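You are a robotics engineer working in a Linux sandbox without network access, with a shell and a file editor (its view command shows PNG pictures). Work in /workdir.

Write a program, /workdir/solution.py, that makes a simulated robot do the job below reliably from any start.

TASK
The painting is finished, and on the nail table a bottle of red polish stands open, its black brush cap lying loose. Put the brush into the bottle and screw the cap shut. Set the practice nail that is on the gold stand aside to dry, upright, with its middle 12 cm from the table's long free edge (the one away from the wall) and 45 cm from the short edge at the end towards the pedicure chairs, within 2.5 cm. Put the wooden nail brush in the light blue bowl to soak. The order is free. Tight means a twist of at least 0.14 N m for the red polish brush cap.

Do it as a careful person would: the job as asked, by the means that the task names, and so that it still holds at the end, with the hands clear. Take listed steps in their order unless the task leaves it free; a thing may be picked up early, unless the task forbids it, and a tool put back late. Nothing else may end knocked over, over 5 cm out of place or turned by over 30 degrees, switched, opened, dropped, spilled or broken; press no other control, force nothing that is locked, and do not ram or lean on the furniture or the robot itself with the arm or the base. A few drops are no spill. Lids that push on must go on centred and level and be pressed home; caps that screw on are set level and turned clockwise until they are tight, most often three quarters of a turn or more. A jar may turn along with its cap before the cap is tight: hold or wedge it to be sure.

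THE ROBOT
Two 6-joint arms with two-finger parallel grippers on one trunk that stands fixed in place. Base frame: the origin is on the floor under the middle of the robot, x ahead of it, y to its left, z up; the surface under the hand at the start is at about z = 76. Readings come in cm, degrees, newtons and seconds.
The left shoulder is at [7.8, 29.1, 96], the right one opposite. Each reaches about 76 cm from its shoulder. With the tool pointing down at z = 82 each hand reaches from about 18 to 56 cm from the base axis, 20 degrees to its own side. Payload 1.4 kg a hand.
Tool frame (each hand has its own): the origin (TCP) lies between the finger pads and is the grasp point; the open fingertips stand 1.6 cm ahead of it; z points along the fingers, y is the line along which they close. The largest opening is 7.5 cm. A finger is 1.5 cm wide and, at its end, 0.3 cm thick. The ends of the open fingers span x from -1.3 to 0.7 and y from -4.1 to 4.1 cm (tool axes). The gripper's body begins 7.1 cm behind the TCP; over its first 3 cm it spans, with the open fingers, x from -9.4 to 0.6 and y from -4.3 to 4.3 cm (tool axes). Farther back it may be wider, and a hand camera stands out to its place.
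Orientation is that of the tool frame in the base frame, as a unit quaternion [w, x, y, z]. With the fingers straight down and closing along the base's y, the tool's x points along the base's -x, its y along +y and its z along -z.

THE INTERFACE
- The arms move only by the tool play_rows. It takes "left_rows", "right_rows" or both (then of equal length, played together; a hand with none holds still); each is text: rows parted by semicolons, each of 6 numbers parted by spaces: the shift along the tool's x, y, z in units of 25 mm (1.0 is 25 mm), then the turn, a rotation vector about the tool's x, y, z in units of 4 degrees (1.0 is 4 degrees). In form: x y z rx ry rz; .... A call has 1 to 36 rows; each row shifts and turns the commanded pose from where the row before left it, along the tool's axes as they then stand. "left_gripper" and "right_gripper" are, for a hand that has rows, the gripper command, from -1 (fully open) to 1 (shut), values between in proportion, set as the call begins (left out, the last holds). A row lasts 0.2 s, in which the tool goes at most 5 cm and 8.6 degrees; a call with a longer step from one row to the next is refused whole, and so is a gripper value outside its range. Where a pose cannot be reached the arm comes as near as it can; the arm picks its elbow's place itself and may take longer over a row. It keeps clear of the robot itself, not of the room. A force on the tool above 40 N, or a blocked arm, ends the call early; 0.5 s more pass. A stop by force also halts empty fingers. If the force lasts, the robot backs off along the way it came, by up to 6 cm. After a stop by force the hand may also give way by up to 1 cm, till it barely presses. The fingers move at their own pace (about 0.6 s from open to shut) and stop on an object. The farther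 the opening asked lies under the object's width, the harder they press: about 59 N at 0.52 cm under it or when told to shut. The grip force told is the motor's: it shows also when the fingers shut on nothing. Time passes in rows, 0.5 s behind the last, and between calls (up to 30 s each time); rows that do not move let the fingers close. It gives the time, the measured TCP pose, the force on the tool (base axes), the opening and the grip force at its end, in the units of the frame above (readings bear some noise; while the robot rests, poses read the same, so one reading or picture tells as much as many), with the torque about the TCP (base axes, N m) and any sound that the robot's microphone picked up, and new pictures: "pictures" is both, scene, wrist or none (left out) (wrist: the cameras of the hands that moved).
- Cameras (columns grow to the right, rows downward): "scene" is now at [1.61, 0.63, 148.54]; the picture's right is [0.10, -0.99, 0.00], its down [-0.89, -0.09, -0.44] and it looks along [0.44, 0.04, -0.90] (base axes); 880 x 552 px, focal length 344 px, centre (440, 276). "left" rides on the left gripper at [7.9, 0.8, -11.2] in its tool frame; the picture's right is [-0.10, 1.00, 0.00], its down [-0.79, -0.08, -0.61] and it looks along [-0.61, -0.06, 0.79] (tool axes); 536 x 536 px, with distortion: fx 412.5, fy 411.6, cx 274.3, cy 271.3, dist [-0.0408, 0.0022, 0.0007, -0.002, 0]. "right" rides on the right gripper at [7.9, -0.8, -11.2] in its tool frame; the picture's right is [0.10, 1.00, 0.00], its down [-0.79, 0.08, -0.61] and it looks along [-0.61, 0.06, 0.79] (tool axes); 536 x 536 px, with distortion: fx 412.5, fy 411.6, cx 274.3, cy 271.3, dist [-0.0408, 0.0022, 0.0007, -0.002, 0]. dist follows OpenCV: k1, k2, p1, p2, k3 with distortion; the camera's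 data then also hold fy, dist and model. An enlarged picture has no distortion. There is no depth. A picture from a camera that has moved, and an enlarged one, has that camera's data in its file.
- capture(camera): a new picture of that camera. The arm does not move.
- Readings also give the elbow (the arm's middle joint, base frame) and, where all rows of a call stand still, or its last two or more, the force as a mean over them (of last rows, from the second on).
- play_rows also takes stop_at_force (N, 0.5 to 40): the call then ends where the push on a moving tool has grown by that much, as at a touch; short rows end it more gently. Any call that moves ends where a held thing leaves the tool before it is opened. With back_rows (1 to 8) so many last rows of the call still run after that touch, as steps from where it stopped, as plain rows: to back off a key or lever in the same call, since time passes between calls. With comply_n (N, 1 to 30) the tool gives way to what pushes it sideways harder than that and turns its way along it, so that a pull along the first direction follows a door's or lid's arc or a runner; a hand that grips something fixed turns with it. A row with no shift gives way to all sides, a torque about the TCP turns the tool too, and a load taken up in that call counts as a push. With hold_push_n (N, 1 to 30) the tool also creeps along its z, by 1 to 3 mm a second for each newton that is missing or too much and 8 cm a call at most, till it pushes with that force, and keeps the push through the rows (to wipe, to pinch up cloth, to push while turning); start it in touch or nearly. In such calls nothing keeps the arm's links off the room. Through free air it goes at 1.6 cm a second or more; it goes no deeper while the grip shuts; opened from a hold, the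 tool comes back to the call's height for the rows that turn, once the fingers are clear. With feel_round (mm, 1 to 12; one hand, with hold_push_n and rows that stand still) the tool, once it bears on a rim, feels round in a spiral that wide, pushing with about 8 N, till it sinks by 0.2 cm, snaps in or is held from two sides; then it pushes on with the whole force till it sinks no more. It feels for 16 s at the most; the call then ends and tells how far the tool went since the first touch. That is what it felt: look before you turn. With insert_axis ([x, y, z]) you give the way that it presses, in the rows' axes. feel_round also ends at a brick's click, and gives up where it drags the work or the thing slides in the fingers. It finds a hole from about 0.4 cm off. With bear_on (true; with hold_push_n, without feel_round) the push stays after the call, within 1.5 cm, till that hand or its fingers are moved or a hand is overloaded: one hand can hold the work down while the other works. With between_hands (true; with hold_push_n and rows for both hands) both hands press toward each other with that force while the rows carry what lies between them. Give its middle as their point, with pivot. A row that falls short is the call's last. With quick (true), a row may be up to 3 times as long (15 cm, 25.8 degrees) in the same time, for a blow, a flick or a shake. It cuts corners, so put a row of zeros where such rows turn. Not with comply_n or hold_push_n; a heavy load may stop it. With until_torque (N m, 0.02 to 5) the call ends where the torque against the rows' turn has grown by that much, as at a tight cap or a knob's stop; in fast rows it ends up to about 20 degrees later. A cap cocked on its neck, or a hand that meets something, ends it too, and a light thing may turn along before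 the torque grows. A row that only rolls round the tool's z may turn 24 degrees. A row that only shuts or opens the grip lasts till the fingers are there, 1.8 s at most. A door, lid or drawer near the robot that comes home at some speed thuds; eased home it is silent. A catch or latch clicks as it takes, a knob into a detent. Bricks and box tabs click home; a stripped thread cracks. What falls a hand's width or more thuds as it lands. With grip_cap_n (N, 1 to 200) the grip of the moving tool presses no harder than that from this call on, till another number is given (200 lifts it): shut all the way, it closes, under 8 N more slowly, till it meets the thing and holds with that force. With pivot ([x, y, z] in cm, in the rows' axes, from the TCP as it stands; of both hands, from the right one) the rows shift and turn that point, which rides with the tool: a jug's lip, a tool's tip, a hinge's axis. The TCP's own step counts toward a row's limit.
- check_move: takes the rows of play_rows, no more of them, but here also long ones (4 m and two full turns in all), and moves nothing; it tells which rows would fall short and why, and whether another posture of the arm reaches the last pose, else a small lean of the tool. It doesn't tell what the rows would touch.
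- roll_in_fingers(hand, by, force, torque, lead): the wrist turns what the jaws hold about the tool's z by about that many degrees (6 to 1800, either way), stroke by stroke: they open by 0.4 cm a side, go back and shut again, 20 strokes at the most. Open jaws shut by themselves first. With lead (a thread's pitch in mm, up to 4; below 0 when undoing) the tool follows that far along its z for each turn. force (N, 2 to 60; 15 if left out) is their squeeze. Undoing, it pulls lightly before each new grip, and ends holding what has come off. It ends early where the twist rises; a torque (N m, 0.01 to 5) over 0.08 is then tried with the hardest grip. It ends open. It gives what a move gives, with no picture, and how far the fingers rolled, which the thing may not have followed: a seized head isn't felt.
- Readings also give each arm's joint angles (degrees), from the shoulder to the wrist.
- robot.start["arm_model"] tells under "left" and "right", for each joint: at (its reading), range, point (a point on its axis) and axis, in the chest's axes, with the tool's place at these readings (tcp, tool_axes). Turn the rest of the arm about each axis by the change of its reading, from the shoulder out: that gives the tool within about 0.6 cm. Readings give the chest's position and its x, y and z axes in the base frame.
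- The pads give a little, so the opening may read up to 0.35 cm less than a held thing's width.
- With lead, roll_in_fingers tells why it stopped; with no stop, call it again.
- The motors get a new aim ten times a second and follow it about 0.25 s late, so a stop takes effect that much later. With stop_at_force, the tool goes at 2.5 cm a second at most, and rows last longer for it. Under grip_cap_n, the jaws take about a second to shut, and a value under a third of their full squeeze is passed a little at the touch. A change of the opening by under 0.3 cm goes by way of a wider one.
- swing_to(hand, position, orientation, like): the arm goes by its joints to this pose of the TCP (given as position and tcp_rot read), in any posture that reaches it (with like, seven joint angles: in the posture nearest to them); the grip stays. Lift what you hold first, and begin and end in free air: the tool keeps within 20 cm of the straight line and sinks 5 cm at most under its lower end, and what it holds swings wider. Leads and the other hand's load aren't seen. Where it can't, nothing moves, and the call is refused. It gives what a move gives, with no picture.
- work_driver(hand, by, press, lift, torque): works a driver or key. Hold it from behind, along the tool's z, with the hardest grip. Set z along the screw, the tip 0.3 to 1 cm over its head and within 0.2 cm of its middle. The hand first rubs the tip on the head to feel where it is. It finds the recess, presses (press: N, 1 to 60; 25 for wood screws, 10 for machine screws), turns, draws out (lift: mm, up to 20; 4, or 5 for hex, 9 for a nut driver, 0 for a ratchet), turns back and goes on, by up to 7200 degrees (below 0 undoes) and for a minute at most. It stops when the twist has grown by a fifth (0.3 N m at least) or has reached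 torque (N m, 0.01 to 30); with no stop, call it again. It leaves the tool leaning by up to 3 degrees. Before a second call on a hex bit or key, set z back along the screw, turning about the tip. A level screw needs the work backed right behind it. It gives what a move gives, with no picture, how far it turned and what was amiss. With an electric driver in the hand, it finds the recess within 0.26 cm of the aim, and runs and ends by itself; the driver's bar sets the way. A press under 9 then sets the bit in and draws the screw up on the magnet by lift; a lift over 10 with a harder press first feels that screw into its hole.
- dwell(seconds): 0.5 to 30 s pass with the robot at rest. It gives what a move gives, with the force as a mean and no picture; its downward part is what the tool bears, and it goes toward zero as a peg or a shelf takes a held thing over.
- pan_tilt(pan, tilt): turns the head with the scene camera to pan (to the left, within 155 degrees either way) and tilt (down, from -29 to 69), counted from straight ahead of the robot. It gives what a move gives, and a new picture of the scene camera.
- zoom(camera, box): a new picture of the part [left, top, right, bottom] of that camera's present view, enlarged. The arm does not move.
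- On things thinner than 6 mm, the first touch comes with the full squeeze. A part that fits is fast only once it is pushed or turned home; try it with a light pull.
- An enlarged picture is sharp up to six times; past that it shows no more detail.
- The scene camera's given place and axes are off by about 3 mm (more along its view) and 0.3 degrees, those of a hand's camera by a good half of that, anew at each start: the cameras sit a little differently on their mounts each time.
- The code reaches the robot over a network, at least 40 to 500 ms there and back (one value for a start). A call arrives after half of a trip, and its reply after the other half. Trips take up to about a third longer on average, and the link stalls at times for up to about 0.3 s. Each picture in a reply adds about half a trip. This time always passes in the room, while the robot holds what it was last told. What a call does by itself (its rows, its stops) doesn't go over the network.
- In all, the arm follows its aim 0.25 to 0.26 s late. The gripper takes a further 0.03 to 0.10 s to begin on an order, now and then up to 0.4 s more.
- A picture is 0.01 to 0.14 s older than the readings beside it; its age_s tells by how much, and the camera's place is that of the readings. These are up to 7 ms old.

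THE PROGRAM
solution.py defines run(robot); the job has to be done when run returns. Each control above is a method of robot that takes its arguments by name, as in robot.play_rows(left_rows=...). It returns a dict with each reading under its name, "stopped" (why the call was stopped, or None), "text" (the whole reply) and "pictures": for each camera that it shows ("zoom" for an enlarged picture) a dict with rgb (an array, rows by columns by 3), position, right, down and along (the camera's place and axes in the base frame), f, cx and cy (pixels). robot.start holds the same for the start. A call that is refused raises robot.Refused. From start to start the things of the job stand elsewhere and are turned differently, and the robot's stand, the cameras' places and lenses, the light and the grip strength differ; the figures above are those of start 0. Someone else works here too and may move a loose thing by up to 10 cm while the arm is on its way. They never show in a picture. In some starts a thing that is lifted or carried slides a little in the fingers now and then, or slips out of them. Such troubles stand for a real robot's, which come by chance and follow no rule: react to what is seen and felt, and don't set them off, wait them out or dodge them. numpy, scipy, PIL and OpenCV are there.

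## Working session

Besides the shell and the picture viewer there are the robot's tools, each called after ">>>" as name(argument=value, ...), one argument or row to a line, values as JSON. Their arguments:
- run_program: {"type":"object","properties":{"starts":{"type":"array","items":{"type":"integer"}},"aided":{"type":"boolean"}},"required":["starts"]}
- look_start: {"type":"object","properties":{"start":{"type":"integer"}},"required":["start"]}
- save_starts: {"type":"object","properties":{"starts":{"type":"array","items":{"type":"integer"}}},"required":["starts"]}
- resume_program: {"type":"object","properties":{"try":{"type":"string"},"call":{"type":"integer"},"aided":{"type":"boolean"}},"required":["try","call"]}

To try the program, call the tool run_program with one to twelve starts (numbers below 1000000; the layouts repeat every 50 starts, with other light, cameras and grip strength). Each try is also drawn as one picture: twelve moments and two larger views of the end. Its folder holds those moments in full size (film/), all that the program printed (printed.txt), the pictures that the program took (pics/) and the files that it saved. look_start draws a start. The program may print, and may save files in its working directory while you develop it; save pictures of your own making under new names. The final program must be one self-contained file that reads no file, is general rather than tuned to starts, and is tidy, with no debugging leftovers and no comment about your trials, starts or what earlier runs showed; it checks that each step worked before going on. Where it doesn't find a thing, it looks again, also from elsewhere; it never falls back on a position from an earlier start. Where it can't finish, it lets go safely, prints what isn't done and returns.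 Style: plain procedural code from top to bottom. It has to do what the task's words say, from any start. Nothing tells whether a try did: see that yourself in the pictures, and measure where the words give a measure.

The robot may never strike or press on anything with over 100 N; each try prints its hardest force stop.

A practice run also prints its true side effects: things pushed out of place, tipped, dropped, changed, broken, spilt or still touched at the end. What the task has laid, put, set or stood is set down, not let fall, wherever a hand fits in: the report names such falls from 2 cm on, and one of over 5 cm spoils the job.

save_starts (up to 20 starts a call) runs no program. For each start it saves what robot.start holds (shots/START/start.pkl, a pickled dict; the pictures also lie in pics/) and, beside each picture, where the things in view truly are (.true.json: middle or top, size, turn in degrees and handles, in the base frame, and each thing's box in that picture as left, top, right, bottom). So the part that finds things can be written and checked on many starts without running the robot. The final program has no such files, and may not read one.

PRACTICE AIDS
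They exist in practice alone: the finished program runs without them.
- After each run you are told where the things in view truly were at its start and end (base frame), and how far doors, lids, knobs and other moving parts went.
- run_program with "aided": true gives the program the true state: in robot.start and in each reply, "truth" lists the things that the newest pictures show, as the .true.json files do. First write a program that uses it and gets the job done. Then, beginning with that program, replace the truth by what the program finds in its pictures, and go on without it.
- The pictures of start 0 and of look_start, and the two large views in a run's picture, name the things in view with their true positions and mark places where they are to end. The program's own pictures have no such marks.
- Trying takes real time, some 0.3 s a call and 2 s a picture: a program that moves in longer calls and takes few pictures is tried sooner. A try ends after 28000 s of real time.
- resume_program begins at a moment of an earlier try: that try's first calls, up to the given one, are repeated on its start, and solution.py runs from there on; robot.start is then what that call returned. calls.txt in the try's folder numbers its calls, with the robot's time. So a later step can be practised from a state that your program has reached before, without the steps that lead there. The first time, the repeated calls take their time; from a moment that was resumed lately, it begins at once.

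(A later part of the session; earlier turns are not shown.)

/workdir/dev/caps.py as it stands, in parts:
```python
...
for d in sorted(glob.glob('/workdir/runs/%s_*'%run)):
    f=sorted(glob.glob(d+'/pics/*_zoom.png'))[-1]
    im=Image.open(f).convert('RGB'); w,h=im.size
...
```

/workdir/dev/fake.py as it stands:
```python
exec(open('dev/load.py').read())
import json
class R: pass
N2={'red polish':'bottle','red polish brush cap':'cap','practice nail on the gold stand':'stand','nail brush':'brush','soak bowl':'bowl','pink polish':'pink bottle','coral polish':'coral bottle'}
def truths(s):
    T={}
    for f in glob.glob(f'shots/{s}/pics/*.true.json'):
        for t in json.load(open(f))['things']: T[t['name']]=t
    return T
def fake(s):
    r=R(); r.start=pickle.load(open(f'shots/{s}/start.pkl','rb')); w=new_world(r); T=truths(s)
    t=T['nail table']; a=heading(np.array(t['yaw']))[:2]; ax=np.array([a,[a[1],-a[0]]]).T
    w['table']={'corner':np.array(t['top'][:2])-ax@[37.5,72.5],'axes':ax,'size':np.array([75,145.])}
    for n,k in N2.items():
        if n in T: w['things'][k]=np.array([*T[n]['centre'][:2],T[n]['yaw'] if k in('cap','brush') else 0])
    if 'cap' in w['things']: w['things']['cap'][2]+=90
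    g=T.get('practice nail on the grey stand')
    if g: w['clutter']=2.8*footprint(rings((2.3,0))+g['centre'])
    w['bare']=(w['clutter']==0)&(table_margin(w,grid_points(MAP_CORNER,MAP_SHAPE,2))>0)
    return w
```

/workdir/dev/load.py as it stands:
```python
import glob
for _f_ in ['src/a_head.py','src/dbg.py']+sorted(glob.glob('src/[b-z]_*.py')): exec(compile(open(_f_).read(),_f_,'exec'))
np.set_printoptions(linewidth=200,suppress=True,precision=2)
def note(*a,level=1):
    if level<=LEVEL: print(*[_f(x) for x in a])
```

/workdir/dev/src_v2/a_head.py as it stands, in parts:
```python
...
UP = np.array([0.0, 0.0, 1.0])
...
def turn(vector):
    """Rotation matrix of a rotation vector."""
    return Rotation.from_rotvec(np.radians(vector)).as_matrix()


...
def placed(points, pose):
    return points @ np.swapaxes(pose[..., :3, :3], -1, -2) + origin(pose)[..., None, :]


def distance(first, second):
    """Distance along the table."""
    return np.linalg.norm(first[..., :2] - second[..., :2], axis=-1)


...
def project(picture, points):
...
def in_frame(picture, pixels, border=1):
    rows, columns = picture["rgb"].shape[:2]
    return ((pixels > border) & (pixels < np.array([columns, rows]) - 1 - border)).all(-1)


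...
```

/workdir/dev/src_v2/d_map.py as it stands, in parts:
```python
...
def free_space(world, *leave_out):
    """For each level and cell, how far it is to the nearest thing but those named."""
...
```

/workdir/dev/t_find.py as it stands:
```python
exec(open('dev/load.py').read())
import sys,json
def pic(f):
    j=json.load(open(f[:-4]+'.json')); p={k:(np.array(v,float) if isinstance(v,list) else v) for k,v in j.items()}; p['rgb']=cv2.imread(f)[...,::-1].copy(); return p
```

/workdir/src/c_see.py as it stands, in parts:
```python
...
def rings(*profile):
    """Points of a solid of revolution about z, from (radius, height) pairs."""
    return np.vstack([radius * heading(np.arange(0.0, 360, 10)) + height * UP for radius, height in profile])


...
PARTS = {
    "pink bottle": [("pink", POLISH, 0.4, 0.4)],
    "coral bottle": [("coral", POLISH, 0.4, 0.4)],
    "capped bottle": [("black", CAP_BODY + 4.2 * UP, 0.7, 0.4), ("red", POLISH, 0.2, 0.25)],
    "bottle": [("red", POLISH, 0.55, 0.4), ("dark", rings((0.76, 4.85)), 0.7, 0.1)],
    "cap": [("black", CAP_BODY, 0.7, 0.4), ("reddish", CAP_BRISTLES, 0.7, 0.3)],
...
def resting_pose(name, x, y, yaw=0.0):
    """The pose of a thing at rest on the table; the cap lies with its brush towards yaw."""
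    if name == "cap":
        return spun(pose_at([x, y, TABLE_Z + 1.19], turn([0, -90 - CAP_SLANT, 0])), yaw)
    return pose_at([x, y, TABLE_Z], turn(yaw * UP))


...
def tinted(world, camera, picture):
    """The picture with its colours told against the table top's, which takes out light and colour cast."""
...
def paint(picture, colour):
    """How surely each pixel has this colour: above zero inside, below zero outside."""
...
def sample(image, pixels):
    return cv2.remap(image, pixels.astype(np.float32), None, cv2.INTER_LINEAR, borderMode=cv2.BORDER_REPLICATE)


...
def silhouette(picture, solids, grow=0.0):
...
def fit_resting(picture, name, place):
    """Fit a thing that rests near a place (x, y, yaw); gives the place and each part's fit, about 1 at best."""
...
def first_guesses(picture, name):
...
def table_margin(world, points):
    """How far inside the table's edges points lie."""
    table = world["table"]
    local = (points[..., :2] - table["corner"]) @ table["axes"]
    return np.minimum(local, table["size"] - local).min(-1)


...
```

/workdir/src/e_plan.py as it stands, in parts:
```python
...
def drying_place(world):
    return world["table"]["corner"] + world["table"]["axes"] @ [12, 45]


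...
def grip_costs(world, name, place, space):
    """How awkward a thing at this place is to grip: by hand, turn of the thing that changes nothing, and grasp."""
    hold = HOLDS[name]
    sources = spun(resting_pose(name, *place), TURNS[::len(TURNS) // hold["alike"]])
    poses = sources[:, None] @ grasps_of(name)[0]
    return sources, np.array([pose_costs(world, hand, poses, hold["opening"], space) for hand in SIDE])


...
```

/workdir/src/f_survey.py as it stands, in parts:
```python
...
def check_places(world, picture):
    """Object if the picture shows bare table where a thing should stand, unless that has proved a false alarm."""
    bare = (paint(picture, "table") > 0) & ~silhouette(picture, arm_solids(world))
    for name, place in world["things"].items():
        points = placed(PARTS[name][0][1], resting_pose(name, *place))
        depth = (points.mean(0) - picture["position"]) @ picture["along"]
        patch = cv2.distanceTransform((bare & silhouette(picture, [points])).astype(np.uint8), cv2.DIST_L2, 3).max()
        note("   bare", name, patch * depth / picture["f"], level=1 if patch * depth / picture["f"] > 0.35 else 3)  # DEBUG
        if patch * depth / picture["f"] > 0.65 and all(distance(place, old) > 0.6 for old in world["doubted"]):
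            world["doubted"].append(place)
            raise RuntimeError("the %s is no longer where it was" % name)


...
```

```bash
cd /workdir; cat dev/sim.py; ls shots | wc -l; ls shots | tr '\n' ' '; cat shots/20/pics/*scene*.true.json | head -50
```

```text
import os; os.environ['OMP_NUM_THREADS']=os.environ['OPENBLAS_NUM_THREADS']='1'
exec(open('dev/fake.py').read())
import sys, copy, multiprocessing as mp
cv2.setNumThreads(1)
LEVEL=int(os.environ.get('V',0))
O,bases,L=pickle.load(open('dev/layout.pkl','rb'))
RAD={'bottle':1.8,'stand':1.9,'bowl':7,'pink bottle':1.8,'coral bottle':1.8}
def discs(n,p):
    if n=='brush': return [(p[:2]+k*heading(p[2])[:2],2.0) for k in (-3,-1,1,3)]
    if n=='cap': return [(p[:2]+k*heading(p[2])[:2],r) for k,r in ((-2.6,1),(-1,1.1),(1.5,.3),(3,.3))]
    return [(p[:2],RAD.get(n,1.8))]
def gap(n,p,things,fixed):
    return min(np.linalg.norm(a-b)-r-s for a,r in discs(n,p) for b,s in fixed+[d for m,q in things.items() if m!=n for d in discs(m,q)])
FIX=[(p,max(sz[:2])/2) for n,(p,sz,y,z) in O.items() if 'stand' in n]+[(np.array([9.5,y]),3) for y in range(20,36,3)]
def layout(seed):
    g=np.random.default_rng(seed)
    cap=[[-20.2,-2.4,90]]*8+[[-20.9,0.5,g.uniform(-180,180)],[-19.6,-3.3,106]]
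    T={'pink bottle':np.array([-5.5,7.5,0]),'coral bottle':np.array([.5,.5,0]),'cap':np.array(cap[g.integers(10)],float)}
    for k in ('soak bowl','red polish','practice nail on the gold stand','nail brush'):
        while True:
            p=np.r_[L[k][g.integers(len(L[k]))]+g.normal(0,2,2),g.uniform(-180,180)*(k=='nail brush')]
            if gap(N2[k],p,{m:q for m,q in T.items() if m!='cap'},FIX)>1.5 and gap(N2[k],p,{'cap':T['cap']},[])>0 and p[0]>-33 and p[0]<4: T[N2[k]]=p; break
    b=bases[g.integers(len(bases))]
    if seed>=1000:
        n=['bowl','bottle','stand','pink bottle'][seed//1000-1]
        for _ in range(20000):
            if n=='pink bottle': T['cap'][:2]=T[n][:2]+g.normal(0,4,2)
            else:
                T['cap'][:2]=[-20.3,g.uniform(-3.5,1)]; T[n][:2]=L[NM[n]][g.integers(49)]+g.normal(0,2.5,2)
            T['cap'][2]=g.uniform(-180,180) if seed%2 else g.uniform(80,120)
            if 0<gap('cap',T['cap'],{n:T[n]},[])<0.5 and gap(n,T[n],T,FIX)>0 and gap('cap',T['cap'],T,FIX)>0: break
    return g,T,b
def make(T,b):
    r=R(); r.start=pickle.load(open('shots/0/start.pkl','rb')); w=new_world(r)
    M=np.linalg.inv(pose_at([b[0],b[1],0],turn(b[2]*UP)))
    to=lambda p: np.r_[placed(np.array([[p[0],p[1],0]]),M)[0,:2],p[2]-b[2]]
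    a=M[:2,0]; ax=np.array([a,[a[1],-a[0]]]).T
    w['table']={'corner':M[:2,3]-ax@[37.5,72.5],'axes':ax,'size':np.array([75,145.])}
    for n,(p,sz,yaw,z) in O.items():
        if n.startswith(('pink polish','coral polish')): continue
        pts=rings((2.3,0)) if 'stand' in n else np.array([[i*(sz[0]/2+.4),j*(sz[1]/2+.4),0] for i,j in((1,1),(1,-1),(-1,-1),(-1,1))])
        w['clutter']=np.maximum(w['clutter'],np.clip(z+sz[2]/2-76,2.8,11)*footprint(placed(pts,M@pose_at([*p,0],turn(yaw*UP)))))
    w['bare']=(w['clutter']==0)&(table_margin(w,grid_points(MAP_CORNER,MAP_SHAPE,2))>0)&~footprint(placed(np.array([[-11,37,0],[14,37,0],[14,70,0],[-11,70,0.]]),M))
    w['things']={n:to(p)*[1,1,n in('cap','brush')] for n,p in T.items()}; w['M']=M; w['log']=[]
    w['fix']=[(to([*p,0])[:2],r) for p,r in FIX]
    return w
def place_of(name,pose): return np.r_[origin(pose)[:2],bearing(-pose[:3,2]) if name=='cap' else bearing(pose[:3,0])*(name=='brush')]
def pick_up(world,hand,name,source,grasp):
    if world.get('move') and world['move'][0]==name:
        n=world.pop('move')[1]; g=world['g']
        for _ in range(50):
            p=world['things'][n]+g.uniform(4,10)*heading(np.array(g.uniform(0,360)))
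            if gap(n,p,world['things'],world['fix'])>1 and table_margin(world,p)>5 and min(distance(p,shoulder(h)) for h in SIDE)<68: world['things'][n]=p; raise RuntimeError('moved '+n)
    del world['things'][name]; world[hand]['load']={'name':name,'pose':np.linalg.inv(grasp)}
def set_down(world,hand,target,*a):
    n=world[hand]['load']['name']; world[hand]['load']=None; world['things'][n]=place_of(n,target); world['log'].append(hand[0]+':'+n)
def ease_aside(world,name,hand,source,grasp,step): world['things'][name]=world['things'][name]+step; world['eased']|={name}-{'bottle'}; world['log'].append(hand[0]+':~'+name)
def put_cap_on(world,hand,seat):
    world[hand]['load']=None; world['things']['capped bottle']=world['things'].pop('bottle'); world['log'].append(hand[0]+':ON')
def screw_cap(world,*a): world['tight']=True; world['log'].append('SCREW')
def play_out(w):
    first={n:p.copy() for n,p in w['things'].items()}; stuck={}
    for stage in range(25):
        undone=[n for n,(done,_) in JOBS.items() if not done(w)]
        job=next((n for n in undone if n not in stuck),None)
        if job is None: break
        try: JOBS[job][1](w); stuck={}
        except RuntimeError as e:
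            w['log'].append('!'+str(e).replace('neither hand can get at the ','no '))
            if not str(e).startswith('moved'): stuck[job]=1
    return bool(undone),w['log']
def one(seed):
    g,T,b=layout(seed); w=make(T,b); w['g']=g
    if max(min(distance(p,shoulder(h)) for h in SIDE) for n,p in w['things'].items() if n in('bottle','stand','brush','cap'))>67 or not 20<min(distance(w['things']['bowl'],shoulder(h)) for h in SIDE)<62: return None
    w['move']=[None,('cap','cap'),('cap','bottle'),('brush','brush'),('stand','stand'),None][g.integers(6)]
    return (seed,*play_out(w))
if __name__=='__main__':
    seeds=range(*map(int,sys.argv[1].split('-'))) if '-' in sys.argv[1] else list(map(int,sys.argv[1:]))
    with mp.Pool(int(os.environ.get('P',2))) as p: res=[r for r in p.imap(one,seeds) if r]
    pickle.dump(res,open('/tmp/sim.pkl','wb'))
    for s,bad,log in res:
        if bad or len(log)>10 or len(res)<20: print(s,'FAIL' if bad else 'ok',' '.join(log)[:170])
    print(len(res),'failed',sum(r[1] for r in res),'mean stages',np.mean([len(r[2]) for r in res]))
50
0 1 10 11 12 13 14 15 16 17 18 19 2 20 21 22 23 24 25 26 27 28 29 3 30 31 32 33 34 35 36 37 38 39 4 40 41 42 43 44 45 46 47 48 49 5 6 7 8 9 {"time_s": 0.0, "things": [{"name": "red polish", "centre": [40.7, -24.2, 78.4], "size": [3.4, 3.4, 4.9], "yaw": -141.0, "tilt": 0, "foot_top_z": [76.0, 80.9], "box": [376, 309, 396, 334]}, {"name": "nail table", "top": [41.0, -51.6, 76.0], "size": [72.0, 140.0], "yaw": -45.0}, {"name": "nail brush", "centre": [57.5, -20.6, 77.7], "size": [9.5, 3.6, 3.4], "yaw": 83.0, "tilt": 0, "foot_top_z": [76.0, 79.4], "box": [296, 255, 346, 289]}, {"name": "soak bowl", "centre": [5.8, -50.2, 78.8], "size": [14.0, 13.6, 5.6], "yaw": -149.0, "tilt": 0, "foot_top_z": [76.0, 81.6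], "box": [596, 332, 685, 412]}, {"name": "pink polish brush cap", "centre": [42.4, -42.4, 80.2], "size": [2.2, 2.2, 6.8], "yaw": -135.0, "tilt": 0, "foot_top_z": [76.9, 83.6], "box": [453, 245, 463, 254]}, {"name": "pink polish", "centre": [42.4, -42.4, 78.4], "size": [3.4, 3.4, 4.9], "yaw": -135.0, "tilt": 0, "foot_top_z": [76.0, 80.9], "box": [448, 265, 465, 278]}, {"name": "red polish brush cap", "centre": [24.9, -39.2, 77.1], "size": [2.2, 2.2, 6.8], "yaw": -45.0, "tilt": 95, "foot_top_z": [75.6, 78.7], "box": [486, 332, 525, 346]}, {"name": "coral polish", "centre": [41.7, -51.6, 78.4], "size": [3.4, 3.4, 4.9], "yaw": -115.0, "tilt": 0, "foot_top_z": [76.0, 80.9], "box": [484, 238, 500, 258]}, {"name": "white buffer block", "centre": [54.4, -58.7, 77.2], "size": [9.0, 2.5, 2.5], "yaw": -20.0, "tilt": 0, "foot_top_z": [76.0, 78.5], "box": [466, 183, 481, 218]}, {"name": "nail lamp", "centre": [70.7, -42.4, 80.8], "size": [16.0, 21.0, 9.7], "yaw": -45.0, "tilt": 0, "foot_top_z": [76.0, 85.7], "box": [321, 144, 427, 219]}, {"name": "practice nail on the black stand", "centre": [21.1, -65.0, 77.3], "size": [3.8, 3.8, 2.6], "yaw": -45.0, "tilt": 0, "foot_top_z": [76.0, 78.6], "box": [602, 271, 622, 291]}, {"name": "practice nail on the blue stand", "centre": [30.4, -71.4, 77.3], "size": [3.8, 3.8, 2.6], "yaw": -45.0, "tilt": 0, "foot_top_z": [76.0, 78.6], "box": [590, 228, 606, 247]}]}
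```

```bash
cd /workdir; cat > /tmp/a.py <<'E'
exec(open('dev/t_find.py').read())
import pickle
R='runs/049_start1020/'
w=pickle.load(open(R+'world195.pkl','rb'))
w['things']={}; w['clutter']*=0
sp=free_space(w)
for name in ('stand','bottle'):
  print(name, '    ', ' '.join('%4d'%y for y in range(-54,1,3)))
  for x in range(26,5,-2):
    row=[]
    for y in range(-54,1,3):
        s,c=grip_costs(w,name,np.array([x,y,0.]),sp)
        row.append('%4.1f'%c.min() if np.isfinite(c.min()) else '   -')
    print('%10d'%x,' '.join(row))
E
python3 /tmp/a.py; cat > /tmp/b.py <<'E'
import json,glob,numpy as np
NM={'bottle':'red polish','cap':'red polish brush cap','stand':'practice nail on the gold stand','brush':'nail brush','bowl':'soak bowl'}
g=np.random.default_rng(0)
tot={n:[] for n in NM}
for s in range(50):
    T={}
    for f in glob.glob('shots/%d/pics/*.true.json'%s):
        for t in json.load(open(f))['things']: T[t['name']]=t
    out=[]
    for n,k in NM.items():
        if k not in T: out.append(n+'?'); continue
        p=np.array(T[k]['centre'][:2]); a=g.uniform(0,2*np.pi,2000); r=g.uniform(4,10,2000)
        q=p+np.c_[np.cos(a),np.sin(a)]*r[:,None]
        hid=((q[:,0]<19.8)&(abs(q[:,1])<51)).mean()
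        tot[n].append(hid)
        if hid>0: out.append('%s %s %.2f'%(n,p,hid))
    if out: print(s,T.get('nail table',{}).get('yaw'),out)
print({n:round(np.mean(v),3) for n,v in tot.items()})
E
python3 /tmp/b.py
```

```text
stand       -54  -51  -48  -45  -42  -39  -36  -33  -30  -27  -24  -21  -18  -15  -12   -9   -6   -3    0
        26  1.6  1.6  1.6  1.6  1.6  1.6  1.6  1.6  1.6  1.6  1.6  1.6  1.6  1.6  1.6  1.6  1.6  1.6  1.6
        24  1.6  1.6  1.6  1.6  1.6  1.6  1.6  1.6  1.6  1.6  1.6  1.6  1.6  1.6  1.6  1.6  1.7  1.8  1.8
        22  1.6  1.6  1.6  1.6  1.8  2.0  2.3  2.3  2.3  2.3  2.3  2.3  2.3  2.3  2.3  2.3  2.3  2.4  2.4
        20  1.6  1.6  1.6  1.8  2.5  4.8  4.8  4.8  4.8  4.8  4.8  4.8  4.8  4.8  4.8  4.8  4.8  4.8  4.8
        18  1.6  1.6  1.6  2.4  4.8  4.8  4.8  4.8  4.8  4.8  4.8  4.8  4.8  4.8  4.8  4.8  4.8  4.8  4.8
        16  1.6  1.6  1.7  3.4  4.8    -    -    -    -    -    -    -    -    -    -    -    -    -    -
        14  1.6  1.6  1.9  4.4    -    -    -    -    -    -    -    -    -    -    -    -    -    -    -
        12  1.6  1.6  1.9  4.8    -    -    -    -    -    -    -    -    -    -    -    -    -    -    -
        10  1.6  1.6  1.9  4.8    -    -    -    -    -    -    -    -    -    -    -    -    -    -    -
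         8  1.6  1.6  1.9  4.8    -    -    -    -    -    -    -    -    -    -    -    -    -    -    -
         6  1.6  1.6  1.9  4.8    -    -    -    -    -    -    -    -    -    -    -    -    -    -    -
bottle       -54  -51  -48  -45  -42  -39  -36  -33  -30  -27  -24  -21  -18  -15  -12   -9   -6   -3    0
        26  1.6  1.6  1.6  1.6  1.6  1.6  1.6  1.6  1.6  1.6  1.6  1.6  1.6  1.6  1.6  1.6  1.6  1.6  1.6
        24  1.6  1.6  1.6  1.6  1.6  1.6  1.6  1.6  1.6  1.6  1.6  1.6  1.6  1.6  1.6  1.6  1.7  1.8  1.8
        22  1.6  1.6  1.6  1.6  1.8  2.0  2.5  2.5  2.5  2.5  2.5  2.5  2.5  2.5  2.5  2.5  2.5  2.5  2.5
        20  1.6  1.6  1.6  1.8  2.5  3.2  3.2  3.2  3.2  3.2  3.2  3.2  3.2  3.2  3.2  3.2  3.2  3.2  3.2
        18  1.6  1.6  1.6  2.5  3.2  4.8  4.8  4.8  4.8  4.8  4.8  4.8  4.8  4.8  4.8  4.8  4.8  4.8  4.8
        16  1.6  1.6  1.7  3.1  3.2    -    -    -    -    -    -    -    -    -    -    -    -    -    -
        14  1.6  1.6  1.9  3.2    -    -    -    -    -    -    -    -    -    -    -    -    -    -    -
        12  1.6  1.6  1.9  3.2    -    -    -    -    -    -    -    -    -    -    -    -    -    -    -
        10  1.6  1.6  1.9  3.2    -    -    -    -    -    -    -    -    -    -    -    -    -    -    -
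         8  1.6  1.6  1.9  3.2    -    -    -    -    -    -    -    -    -    -    -    -    -    -    -
         6  1.6  1.6  1.9  3.2    -    -    -    -    -    -    -    -    -    -    -    -    -    -    -
19 -45.0 ['cap [ 24.9 -39.1] 0.19', 'stand [ 29.3 -40.9] 0.00', 'bowl [  6.2 -51.1] 0.51']
20 -45.0 ['cap [ 24.9 -39.2] 0.19', 'stand?', 'bowl [  5.8 -50.2] 0.54']
34 45.0 ['cap?']
{'bottle': np.float64(0.0), 'cap': np.float64(0.008), 'stand': np.float64(0.0), 'brush': np.float64(0.0), 'bowl': np.float64(0.021)}
```

```bash
cd /workdir; cat runs/04[0-9]_*/log.txt | grep '^survey' | grep -o 'stand \[[^]]*\] \[[^]]*\]' | awk -F'[][]' '{print $4}' | sort -n | head -30 | tr '\n' ' '; echo; cat runs/04[0-9]_*/log.txt | grep 'again stand' | awk -F'[][]' '{print $4}' | sort -n | head -20 | tr '\n' ' '; echo;  for n in brush bowl; do cat runs/04[0-9]_*/log.txt | grep '^survey' | grep -o "$n"' \[[^]]*\] \[[^]]*\]' | awk -F'[][]' '{print $4}' | sort -n | head -20 | tr '\n' ' '; echo; done; cat dev/load.py; ls dev
```

```text
0.52 0.52 0.52 0.57 0.76 0.91 1.02 1.07 1.07 1.09 1.09 1.09 1.09 1.09 1.12 1.12 1.12 1.12 1.15 1.15 1.15 1.15 1.15 1.17 1.17 1.17 1.17 1.17 1.17 1.17 
0.13 0.29 0.39 0.96 0.99 1.02 1.04 1.04 1.04 1.04 1.07 1.09 1.12 1.12 1.15 1.15 1.15 1.17 1.17 1.2 
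0.62 0.91 0.94 0.96 0.99 0.99 1.02 1.02 1.04 1.04 1.04 1.04 1.09 1.09 1.09 1.09 1.12 1.15 1.17 1.2 
0.56 0.87 0.89 0.96 1. 1. 1.09 1.12 1.21 1.23 1.25 1.29 1.29 1.32 1.32 1.34 1.38 1.38 1.41 1.41 
import glob
for _f_ in ['src/a_head.py','src/dbg.py']+sorted(glob.glob('src/[b-z]_*.py')): exec(compile(open(_f_).read(),_f_,'exec'))
np.set_printoptions(linewidth=200,suppress=True,precision=2)
def note(*a,level=1):
    if level<=LEVEL: print(*[_f(x) for x in a])
calres.pkl
caps.py
e1.py
e2.py
e3.py
e4.py
e5.py
e6.py
e7.py
e8.py
e9.py
e_capon.py
e_hang.py
ed.py
exp_common.py
fake.py
final.sh
final_v1.py
final_v2.py
layout.pkl
lg.sh
lib0.py
lib1.py
load.py
mk.sh
mont.py
raw.py
sights.py
sim.py
sim0.pkl
simv.py
sm.sh
src_old
src_press
src_v2
survey_prog.py
t1.py
t_block.py
t_cap.py
t_dab.py
t_find.py
t_hov.py
t_lay.py
t_map.py
t_reach.py
t_see.py
t_see2.py
t_sight.py
t_take.py
t_tw.py
t_two.py
t_two2.py
tab.py
tab.txt
tab2.py
```

```bash
cd /workdir; nproc; cat > dev/t_stand.py <<'E'
import os; os.environ['OMP_NUM_THREADS']=os.environ['OPENBLAS_NUM_THREADS']='1'
exec(open('dev/t_find.py').read())
import pickle, multiprocessing as mp
cv2.setNumThreads(1)
LEVEL=0
def one(R):
    ws=sorted(glob.glob(R+'/world*.pkl'),key=lambda f:int(f.split('world')[-1][:-4]))
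    if not ws: return []
    w=pickle.load(open(ws[-1],'rb')); out=[]
    fs=sorted(glob.glob(R+'/pics/*_zoom.png'))
    fs=(fs if '1020' in R and '049' in R else fs[:12])+ (sorted(glob.glob(R+'/pics/*_right.png')) if '049_start1020' in R else [])
    for f in fs:
        p=pic(f); cam='right' if 'right' in f else 'scene'
        if cam=='scene' and p['position'][2]<140: continue
        p=tinted(w,cam,p)
        for g in first_guesses(p,'stand'):
            if table_margin(w,np.array(g))<-1 or np.hypot(*g[:2])>90: continue
            pl,fits=fit_resting(p,'stand',g)
            if fits[0]<0.3: continue
            ring=project(p,placed(rings((3.0,0)),resting_pose('stand',*pl)))[None]
            ins=silhouette(p,[placed(PARTS['stand'][0][1],resting_pose('stand',*pl))])&(paint(p,'gold')>0)
            c=sample(p['colours'].astype(np.float32),ring)[0]
            out.append((f,*pl[:2],fits[0],(sample(paint(p,'table'),ring)>0).mean(),(c[:,1]<-0.14).mean(),(sample(paint(p,'gold'),ring)>-0.1).mean(),*np.median(p['colours'][ins],0)))
    return out
if __name__=='__main__':
    with mp.Pool(2) as P: res=sum(P.map(one,sorted(glob.glob('runs/04[89]_*'))),[])
    pickle.dump(res,open('/tmp/stand.pkl','wb'))
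    seen=set()
    for r in res:
        k=(r[0].split('/')[1],round(r[1]/3),round(r[2]/3),'right' in r[0])
        if k in seen: continue
        seen.add(k); print(r[0][5:].replace('/pics',''),np.array(r[1:]))
E
time python3 dev/t_stand.py
```

```text
2
048_start1013/009_zoom.png [53.68  4.64  1.09  0.97  0.    0.    0.18 -0.49 -0.23]
048_start1014/010_zoom.png [ 63.36 -16.08   0.89   0.72   0.19   0.19   0.18  -0.5   -0.21]
048_start1015/009_zoom.png [ 60.75 -12.99   0.7    0.64   0.17   0.17   0.17  -0.48  -0.26]
048_start1016/009_zoom.png [62.95 -7.63  1.28  0.83  0.    0.    0.17 -0.51 -0.21]
048_start1017/010_zoom.png [60.36 -7.61  1.28  0.94  0.    0.    0.17 -0.5  -0.21]
048_start1018/009_zoom.png [54.84 -5.58  1.15  1.    0.    0.    0.18 -0.49 -0.23]
048_start1019/015_zoom.png [ 29.37 -40.72   0.91   0.92   0.08   0.08   0.17  -0.47  -0.43]
048_start1020/017_zoom.png [ 21.88 -47.21   1.09   1.     0.     0.     0.17  -0.48  -0.35]
048_start1021/009_zoom.png [ 59.64 -12.13   1.22   0.94   0.     0.     0.18  -0.5   -0.22]
048_start1060/010_zoom.png [46.41 -5.97  1.28  1.    0.    0.    0.17 -0.49 -0.23]
048_start1061/017_zoom.png [56.72  5.07  1.25  0.97  0.    0.    0.18 -0.49 -0.23]
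048_start1062/009_zoom.png [ 64.78 -14.92   1.15   0.92   0.     0.     0.18  -0.51  -0.22]
049_start1020/017_zoom.png [ 21.88 -47.22   1.09   1.     0.     0.     0.17  -0.48  -0.35]
049_start1020/046_right.png [ 68.85 -23.31   0.44   0.36   0.42   0.42   0.09  -0.29  -0.  ]
049_start1020/072_right.png [ 13.18 -47.82   0.42   0.72   0.19   0.19   0.14  -0.41  -0.69]
049_start1020/117_right.png [ 12.   -49.67   0.39   0.36   0.36   0.36   0.15  -0.42  -0.7 ]
049_start1020/131_right.png [ 61.49 -16.71   0.55   0.     1.     0.61   0.09  -0.29   0.14]
049_start1020/133_right.png [ 62.01 -16.66   0.6    0.     1.     0.67   0.09  -0.29   0.16]
049_start1020/487_right.png [65.37 -8.37  0.52  0.31  0.53  0.53  0.09 -0.29 -0.06]
049_start1022/009_zoom.png [57.89 -1.64  1.17  0.92  0.    0.    0.18 -0.5  -0.23]
049_start1023/009_zoom.png [61.5  -5.23  1.17  0.94  0.    0.    0.18 -0.49 -0.25]
049_start1024/009_zoom.png [59.03 -5.91  1.15  0.94  0.    0.    0.18 -0.51 -0.22]
049_start1025/009_zoom.png [51.72 -7.61  1.17  1.    0.    0.    0.18 -0.49 -0.22]
049_start1026/009_zoom.png [62.22 -0.75  1.12  0.92  0.    0.    0.18 -0.49 -0.23]
049_start1027/010_zoom.png [ 61.31 -19.06   0.62   0.58   0.14   0.14   0.17  -0.5   -0.27]
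049_start1028/011_zoom.png [ 55.63 -21.77   1.02   0.94   0.     0.     0.18  -0.49  -0.24]
049_start1029/011_zoom.png [ 57.41 -15.63   1.22   1.     0.     0.     0.18  -0.51  -0.24]
049_start1030/017_zoom.png [64.81 -0.83  1.15  0.92  0.    0.    0.17 -0.48 -0.26]
049_start1031/017_zoom.png [52.49  5.04  1.09  1.    0.    0.    0.18 -0.49 -0.22]
049_start1032/009_zoom.png [ 57.86 -12.14   1.15   0.94   0.     0.     0.18  -0.5   -0.2 ]
real	0m14.616s
user	0m21.076s
sys	0m1.591s
```

```bash
cd /workdir; cat > /tmp/a.py <<'E'
import os; os.environ['OMP_NUM_THREADS']=os.environ['OPENBLAS_NUM_THREADS']='1'
exec(open('dev/t_find.py').read())
import pickle, multiprocessing as mp
cv2.setNumThreads(1)
LEVEL=0
def one(R):
    ws=sorted(glob.glob(R+'/world*.pkl'),key=lambda f:int(f.split('world')[-1][:-4]))
    if not ws: return None
    w=pickle.load(open(ws[-1],'rb')); w0=pickle.load(open(ws[0],'rb')); out=[]; tw={'scene':[],'hand':[]}
    T=w['table']; tp=np.array([[*(T['corner']+T['axes']@[a,b]),76.5] for a in np.linspace(32,44,12) for b in np.linspace(10,25,12)])
    for f in sorted(glob.glob(R+'/pics/*_right.png')+glob.glob(R+'/pics/*_left.png'))+sorted(glob.glob(R+'/pics/*_scene.png'))[1:4]:
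        if '/000_' in f: continue
        cam=f.split('_')[-1][:-4]
        if cam not in w['tints']: continue
        p=tinted(w,cam,pic(f))
        px=project(p,tp); ok=in_frame(p,px)&((tp-p['position'])@p['along']>0)
        c=sample(p['colours'].astype(np.float32),px[None])[0][ok]; c=c[c[:,2]>-0.5]
        if len(c)>60: tw['scene' if cam=='scene' else 'hand'].append(np.r_[np.median(c,0)[:2],np.percentile(c[:,1],10)])
        if cam=='scene': continue
        for g in first_guesses(p,'stand'):
            if 'stand' not in w0['things'] or distance(np.array(g),w0['things']['stand'])>5: continue
            pl,fits=fit_resting(p,'stand',g)
            if fits[0]<0.6: continue
            ins=silhouette(p,[placed(PARTS['stand'][0][1],resting_pose('stand',*pl))])&(paint(p,'gold')>0)
            out.append(np.r_[np.median(p['colours'][ins],0)[:2],np.percentile(p['colours'][ins][:,1],80)])
    m=lambda a,f: np.array(f(a,key=lambda r:r[1])) if len(a) else None
    return R[5:],m(out,max),m(tw['scene'],min),m(tw['hand'],min)
if __name__=='__main__':
    with mp.Pool(2) as P:
        for r in P.map(one,sorted(glob.glob('runs/04[689]_*'))): print(*r)
E
time python3 /tmp/a.py
```

```text
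046_start1000 [ 0.16 -0.44 -0.35] [ 0.09 -0.31 -0.32] [ 0.08 -0.29 -0.3 ]
046_start1001 [ 0.16 -0.46 -0.36] [ 0.09 -0.3  -0.32] [ 0.08 -0.28 -0.3 ]
046_start1002 [ 0.17 -0.44 -0.37] [ 0.09 -0.29 -0.31] [ 0.1  -0.33 -0.35]
046_start1003 [ 0.16 -0.46 -0.37] [ 0.09 -0.31 -0.33] [ 0.08 -0.3  -0.31]
046_start1004 [ 0.16 -0.42 -0.34] [ 0.09 -0.31 -0.32] [ 0.09 -0.29 -0.31]
046_start1005 [ 0.16 -0.47 -0.4 ] [ 0.09 -0.31 -0.33] [ 0.09 -0.31 -0.32]
046_start1006 [ 0.17 -0.42 -0.37] [ 0.09 -0.29 -0.31] [ 0.08 -0.29 -0.31]
046_start1007 [ 0.17 -0.47 -0.4 ] [ 0.09 -0.31 -0.32] [ 0.09 -0.31 -0.33]
046_start1008 [ 0.16 -0.44 -0.38] [ 0.09 -0.3  -0.31] [ 0.1  -0.33 -0.35]
046_start1009 [ 0.18 -0.48 -0.41] [ 0.09 -0.3  -0.32] [ 0.09 -0.29 -0.31]
046_start1044 [ 0.17 -0.45 -0.37] [ 0.09 -0.31 -0.32] [ 0.09 -0.3  -0.32]
046_start1046 [ 0.16 -0.42 -0.36] [ 0.09 -0.3  -0.32] [ 0.08 -0.28 -0.3 ]
048_start1013 [ 0.17 -0.47 -0.36] [ 0.09 -0.31 -0.32] [ 0.08 -0.29 -0.3 ]
048_start1014 [ 0.16 -0.43 -0.34] [ 0.09 -0.31 -0.33] [ 0.09 -0.33 -0.35]
048_start1015 [ 0.17 -0.49 -0.41] [ 0.09 -0.3  -0.32] [ 0.09 -0.29 -0.31]
048_start1016 [ 0.16 -0.48 -0.41] [ 0.09 -0.29 -0.31] [ 0.09 -0.28 -0.29]
048_start1017 [ 0.17 -0.47 -0.36] [ 0.09 -0.3  -0.32] [ 0.09 -0.3  -0.32]
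048_start1018 [ 0.17 -0.45 -0.37] [ 0.09 -0.3  -0.32] [ 0.09 -0.3  -0.31]
048_start1019 [ 0.15 -0.41 -0.35] [ 0.08 -0.3  -0.32] [ 0.08 -0.29 -0.32]
048_start1020 [ 0.18 -0.5  -0.43] [ 0.09 -0.3  -0.31] [ 0.09 -0.31 -0.35]
048_start1021 [ 0.17 -0.44 -0.37] [ 0.09 -0.3  -0.32] [ 0.08 -0.28 -0.3 ]
048_start1060 [ 0.16 -0.44 -0.34] [ 0.09 -0.3  -0.31] [ 0.09 -0.31 -0.32]
048_start1061 [ 0.15 -0.43 -0.33] [ 0.09 -0.29 -0.31] [ 0.09 -0.29 -0.31]
048_start1062 [ 0.16 -0.47 -0.39] [ 0.09 -0.3  -0.32] [ 0.08 -0.3  -0.31]
049_start1020 None [ 0.09 -0.3  -0.31] [ 0.09 -0.31 -0.33]
049_start1022 [ 0.17 -0.46 -0.38] [ 0.09 -0.31 -0.32] [ 0.08 -0.29 -0.31]
049_start1023 [ 0.17 -0.44 -0.36] [ 0.09 -0.31 -0.32] [ 0.09 -0.3  -0.32]
049_start1024 [ 0.16 -0.43 -0.37] [ 0.09 -0.3  -0.31] [ 0.08 -0.28 -0.3 ]
049_start1025 [ 0.17 -0.46 -0.4 ] [ 0.09 -0.3  -0.32] [ 0.08 -0.29 -0.3 ]
049_start1026 [ 0.17 -0.47 -0.42] [ 0.09 -0.31 -0.32] [ 0.09 -0.29 -0.31]
049_start1027 [ 0.16 -0.46 -0.37] [ 0.09 -0.3  -0.32] [ 0.08 -0.29 -0.3 ]
049_start1028 [ 0.16 -0.44 -0.37] [ 0.09 -0.31 -0.32] [ 0.09 -0.31 -0.33]
049_start1029 [ 0.17 -0.48 -0.39] [ 0.09 -0.31 -0.33] [ 0.09 -0.33 -0.34]
049_start1030 [ 0.16 -0.45 -0.36] [ 0.09 -0.29 -0.31] [ 0.09 -0.29 -0.31]
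049_start1031 [ 0.17 -0.47 -0.37] [ 0.09 -0.3  -0.33] [ 0.09 -0.3  -0.32]
049_start1032 [ 0.17 -0.49 -0.38] [ 0.09 -0.29 -0.3 ] [ 0.09 -0.34 -0.35]
real	0m23.392s
user	0m39.690s
sys	0m0.997s
```

```bash
cd /workdir; cat > /tmp/a.py <<'E'
import os; os.environ['OMP_NUM_THREADS']=os.environ['OPENBLAS_NUM_THREADS']='1'
exec(open('dev/t_find.py').read())
import pickle, multiprocessing as mp
cv2.setNumThreads(1)
LEVEL=0
VAR=[(0.24,0.06,0),(0.36,0.06,0),(0.36,0.06,0.06),(0.34,0.11,0.06),(0.38,0.06,0.08)]
def one(R):
    ws=sorted(glob.glob(R+'/world*.pkl'),key=lambda f:int(f.split('world')[-1][:-4]))
    w=pickle.load(open(ws[-1],'rb')); w0=pickle.load(open(ws[0],'rb')); out=[]
    T=w['table']
    for f in sorted(glob.glob(R+'/pics/*_right.png')+glob.glob(R+'/pics/*_left.png'))+sorted(glob.glob(R+'/pics/*_zoom.png'))[:4]:
        if '/000_' in f: continue
        cam=f.split('_')[-1][:-4].replace('zoom','scene')
        if cam not in w['tints']: continue
        p=tinted(w,cam,pic(f)); red,blue,light=np.moveaxis(p['colours'],2,0)
        for v,(b,r,dr) in enumerate(VAR):
            p['gold']=np.min([-b-blue,-2*red-blue,4*(red-r)],0).astype(np.float32)
            PARTS['stand']=[("gold", rings((1.88-dr, 0), (1.9-dr, 0.45), (1.75-dr, 0.6)), 0.6, 0.4)]
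            for g in first_guesses(p,'stand'):
                if table_margin(w,np.array(g))<-1 or np.hypot(*g[:2])>90: continue
                pl,fits=fit_resting(p,'stand',g)
                true=any('stand' in x['things'] and distance(pl,x['things']['stand'])<7 for x in (w0,w)) or distance(pl,drying_place(w))<7
                out.append((f,cam,v,true,fits[0],pl[0],pl[1]))
    return out
if __name__=='__main__':
    with mp.Pool(2) as P: res=sum(P.map(one,sorted(glob.glob('runs/04[89]_*'))),[])
    pickle.dump(res,open('/tmp/st.pkl','wb'))
    base={r[0]:r for r in res if r[2]==0 and r[3] and r[4]>0.8}
    for v in range(len(VAR)):
        for sc in (True,False):
            rows=[]
            for f,b in base.items():
                if (b[1]=='scene')!=sc: continue
                c=max([r for r in res if r[0]==f and r[2]==v and r[3]],key=lambda r:r[4],default=None)
                rows.append((c[4],np.hypot(c[5]-b[5],c[6]-b[6])) if c else (0,0))
            rows=np.array(rows); print(VAR[v],'scene' if sc else 'hand',len(rows),np.percentile(rows[:,0],[0,5,25,50]),np.percentile(rows[:,1],[50,95,100]))
        print('  false',[(r[0][14:].replace('/pics',''),round(r[4],2),round(r[5]),round(r[6])) for r in sorted([r for r in res if r[2]==v and not r[3]],key=lambda r:-r[4])[:9]])
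E
time python3 /tmp/a.py | sed 's/np.float64//g'
```

```text
(0.24, 0.06, 0) scene 75 [0.89 0.98 1.12 1.17] [0. 0. 0.]
(0.24, 0.06, 0) hand 163 [0.81 0.83 0.91 1.04] [0. 0. 0.]
  false [('1017/304_left.png', (1.35), 58, 0), ('1020/039_left.png', (1.33), 23, -55), ('1020/039_left.png', (1.28), 23, -56), ('1024/090_left.png', (1.22), 62, -13), ('1024/092_left.png', (1.17), 63, -13), ('1024/094_left.png', (1.15), 62, -13), ('1022/307_left.png', (1.07), 49, 46), ('1024/104_left.png', (1.04), 62, -13), ('1024/126_left.png', (1.02), 62, -15)]
(0.36, 0.06, 0) scene 75 [0.76 0.8  0.86 0.89] [0.06 0.07 0.08]
(0.36, 0.06, 0) hand 163 [0.44 0.68 0.76 0.83] [0.08 0.3  1.79]
  false [('1017/118_left.png', (1.3), 67, -13), ('1017/304_left.png', (1.3), 58, 0), ('1024/104_left.png', (1.2), 62, -14), ('1024/126_left.png', (1.2), 62, -16), ('1024/092_left.png', (1.17), 63, -13), ('1024/094_left.png', (1.17), 63, -13), ('1024/090_left.png', (1.12), 63, -13), ('1020/039_left.png', (1.07), 23, -56), ('1020/039_left.png', (1.04), 23, -56)]
(0.36, 0.06, 0.06) scene 75 [0.89 1.   1.13 1.17] [0.01 0.02 0.03]
(0.36, 0.06, 0.06) hand 163 [0.43 0.76 0.86 0.96] [0.03 0.26 1.75]
  false [('1017/118_left.png', (1.28), 66, -13), ('1024/104_left.png', (1.22), 62, -14), ('1017/304_left.png', (1.2), 58, 0), ('1024/092_left.png', (1.2), 63, -13), ('1024/094_left.png', (1.17), 63, -13), ('1024/126_left.png', (1.17), 62, -16), ('1020/039_left.png', (1.15), 23, -55), ('1020/039_left.png', (1.15), 23, -56), ('1024/090_left.png', (1.15), 62, -13)]
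(0.34, 0.11, 0.06) scene 75 [0.89 1.07 1.17 1.22] [0.03 0.03 0.04]
(0.34, 0.11, 0.06) hand 163 [0.73 0.78 0.89 0.99] [0.03 0.23 0.3 ]
  false [('1020/039_left.png', (1.28), 23, -55), ('1020/039_left.png', (1.28), 23, -56), ('1024/090_left.png', (1.28), 62, -13), ('1017/118_left.png', (1.25), 66, -13), ('1024/092_left.png', (1.22), 63, -13), ('1024/104_left.png', (1.22), 62, -14), ('1017/304_left.png', (1.15), 58, 0), ('1024/094_left.png', (1.15), 62, -13), ('1024/126_left.png', (1.12), 62, -15)]
(0.38, 0.06, 0.08) scene 75 [0.89 1.03 1.17 1.2 ] [0.03 0.04 0.04]
(0.38, 0.06, 0.08) hand 163 [0.42 0.76 0.87 0.99] [0.04 0.26 1.77]
  false [('1017/304_left.png', (1.2), 58, 0), ('1024/126_left.png', (1.2), 62, -16), ('1017/118_left.png', (1.17), 66, -13), ('1024/104_left.png', (1.17), 62, -14), ('1020/039_left.png', (1.12), 23, -56), ('1024/092_left.png', (1.12), 63, -13), ('1020/039_left.png', (1.09), 23, -55), ('1024/090_left.png', (1.07), 62, -13), ('1024/094_left.png', (1.07), 63, -13)]
real	0m22.112s
user	0m42.008s
sys	0m0.546s
```

```bash
cd /workdir; grep -v "^look" runs/049_start1024/log.txt | tail -12 | cut -c1-200; cat > /tmp/a.py <<'E'
exec(open('dev/t_find.py').read())
import pickle
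res=pickle.load(open('/tmp/st.pkl','rb'))
for v in (0,3):
    print([(r[0][14:].replace('/pics',''),float(round(r[4],2)),round(r[5]),round(r[6])) for r in sorted([r for r in res if r[2]==v and not r[3] and '1024' not in r[0] and '1017' not in r[0]],key=lambda r:-r[4])[:14]])
for R in sorted(glob.glob('runs/04[689]_*')):
    w=pickle.load(open(sorted(glob.glob(R+'/world*.pkl'))[0],'rb')); s=int(R.split('start')[1])%50
    t=[t for t in json.load(open(glob.glob('shots/%d/pics/*scene*.true.json'%s)[0]))['things'] if t['name']=='nail table'][0]
    goal=np.array(t['top'][:2])+turn(t['yaw']*UP)[:2,:2]@[-t['size'][0]/2+12,t['size'][1]/2-45]
    print(R[5:],t['size'],t['yaw'],w['table']['size'],drying_place(w)-goal)
E
python3 /tmp/a.py
```

```text
  again brush [-0.05 0.07 -0.6] [1.67]
 grip brush 3.56 [-0.06 -0.08 -0.31] [-0.9, -0.8, 0.8]
  travel right 7.50 7.50
 down [-0.08 -0.09 0.06]
survey | brush [47.8 -23.8] [1.67] missing []
 direct stand right [0. 51. 0. 0.] 4.59
  again stand [-0.04 0.05 -12.9] [0.96]
 grip stand 3.55 [0.31 0.17 -0.06] [-2.5, -1.1, 3.8]
  travel right 2.00 2.00
 down [0.07 -0.1 0.11]
survey | stand [44.2 18.4] [1.33] missing []
END None
[('1020/039_left.png', 1.33, 23, -55), ('1020/039_left.png', 1.28, 23, -56), ('1022/307_left.png', 1.07, 49, 46), ('1029/442_right.png', 0.94, 81, 38), ('1020/120_right.png', 0.89, 70, -17), ('1062/352_right.png', 0.89, 63, 51), ('1020/118_right.png', 0.86, 70, -17), ('1022/148_right.png', 0.83, 62, 35), ('1028/340_right.png', 0.83, 52, 57), ('1022/307_left.png', 0.81, 61, 33), ('1016/093_right.png', 0.76, 76, 37), ('1025/091_right.png', 0.76, 53, 18), ('1027/408_right.png', 0.76, 54, 42), ('1028/333_right.png', 0.76, 64, 25)]
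[('1020/039_left.png', 1.28, 23, -55), ('1020/039_left.png', 1.28, 23, -56), ('1015/328_right.png', 0.94, 47, 27), ('1032/144_right.png', 0.76, 67, 43), ('1021/322_left.png', 0.65, 64, -25), ('1014/210_right.png', 0.62, 61, 39), ('1018/152_right.png', 0.62, 59, 51), ('1021/095_right.png', 0.62, 52, -8), ('1021/097_right.png', 0.62, 52, -8), ('1021/093_right.png', 0.57, 52, -8), ('1020/743_right.png', 0.57, 68, -9), ('1025/143_left.png', 0.55, 46, -2), ('1030/336_right.png', 0.52, 30, 23), ('1029/270_right.png', 0.44, 61, 29)]
046_start1000 [72.0, 140.0] 0.0 [ 75.18 144.69] [-1.68  1.84]
046_start1001 [72.0, 140.0] 0.0 [ 74.67 144.02] [-1.71  2.12]
046_start1002 [72.0, 140.0] 0.0 [ 75.2  145.77] [-1.1   2.84]
046_start1003 [72.0, 140.0] 0.0 [ 75.46 144.65] [-2.04  3.36]
046_start1004 [72.0, 140.0] 0.0 [ 75.62 144.69] [-1.43  2.51]
046_start1005 [72.0, 140.0] 0.0 [ 75.36 145.39] [-1.09  2.86]
046_start1006 [72.0, 140.0] 0.0 [ 75.77 145.15] [-1.61  2.85]
046_start1007 [72.0, 140.0] 0.0 [ 75.06 145.04] [-1.68  2.51]
046_start1008 [72.0, 140.0] 0.0 [ 75.7  146.66] [-1.14  3.17]
046_start1009 [72.0, 140.0] 0.0 [ 75.09 145.42] [-1.66  2.5 ]
046_start1044 [72.0, 140.0] 0.0 [ 75.89 146.08] [-1.26  3.46]
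046_start1046 [72.0, 140.0] 0.0 [ 74.4  144.02] [-1.57  2.51]
048_start1013 [72.0, 140.0] 0.0 [ 74.81 144.36] [-1.38  2.18]
048_start1014 [72.0, 140.0] 0.0 [ 76.16 145.69] [-1.33  3.17]
048_start1015 [72.0, 140.0] 0.0 [ 75.1  145.43] [-1.51  2.86]
048_start1016 [72.0, 140.0] 0.0 [ 75.71 146.17] [-1.27  3.53]
048_start1017 [72.0, 140.0] 0.0 [ 75.46 147.08] [-0.84  3.53]
048_start1018 [72.0, 140.0] 0.0 [ 75.52 146.03] [-0.67  2.84]
048_start1019 [72.0, 140.0] -45.0 [ 75.12 120.18] [0.85 3.09]
048_start1020 [72.0, 140.0] -45.0 [ 74.33 121.96] [0.38 2.9 ]
048_start1021 [72.0, 140.0] 0.0 [ 75.19 145.69] [-0.92  2.85]
048_start1060 [72.0, 140.0] 0.0 [ 75.23 145.05] [-1.48  2.84]
048_start1061 [72.0, 140.0] 45.0 [ 75.34 145.74] [-2.4   1.38]
048_start1062 [72.0, 140.0] 0.0 [ 76.17 146.69] [-1.17  3.49]
049_start1020 [72.0, 140.0] -45.0 [ 74.38 121.9 ] [0.36 2.91]
049_start1022 [72.0, 140.0] 0.0 [ 74.98 145.7 ] [-0.98  2.84]
049_start1023 [72.0, 140.0] 0.0 [ 75.67 145.79] [-1.39  1.94]
049_start1024 [72.0, 140.0] 0.0 [ 74.66 143.68] [-2.18  1.51]
049_start1025 [72.0, 140.0] 0.0 [ 75.26 145.03] [-1.19  2.17]
049_start1026 [72.0, 140.0] 0.0 [ 75.57 144.72] [-1.69  2.88]
049_start1027 [72.0, 140.0] 0.0 [ 74.26 144.03] [-1.68  2.18]
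049_start1028 [72.0, 140.0] 0.0 [ 74.66 144.02] [-1.5   1.51]
049_start1029 [72.0, 140.0] 0.0 [ 74.97 145.02] [-0.87  2.17]
049_start1030 [72.0, 140.0] 45.0 [ 76.11 147.35] [-2.34  0.8 ]
049_start1031 [72.0, 140.0] 45.0 [ 74.38 143.91] [-2.37  0.22]
049_start1032 [72.0, 140.0] 0.0 [ 75.15 145.04] [-1.64  2.84]
```

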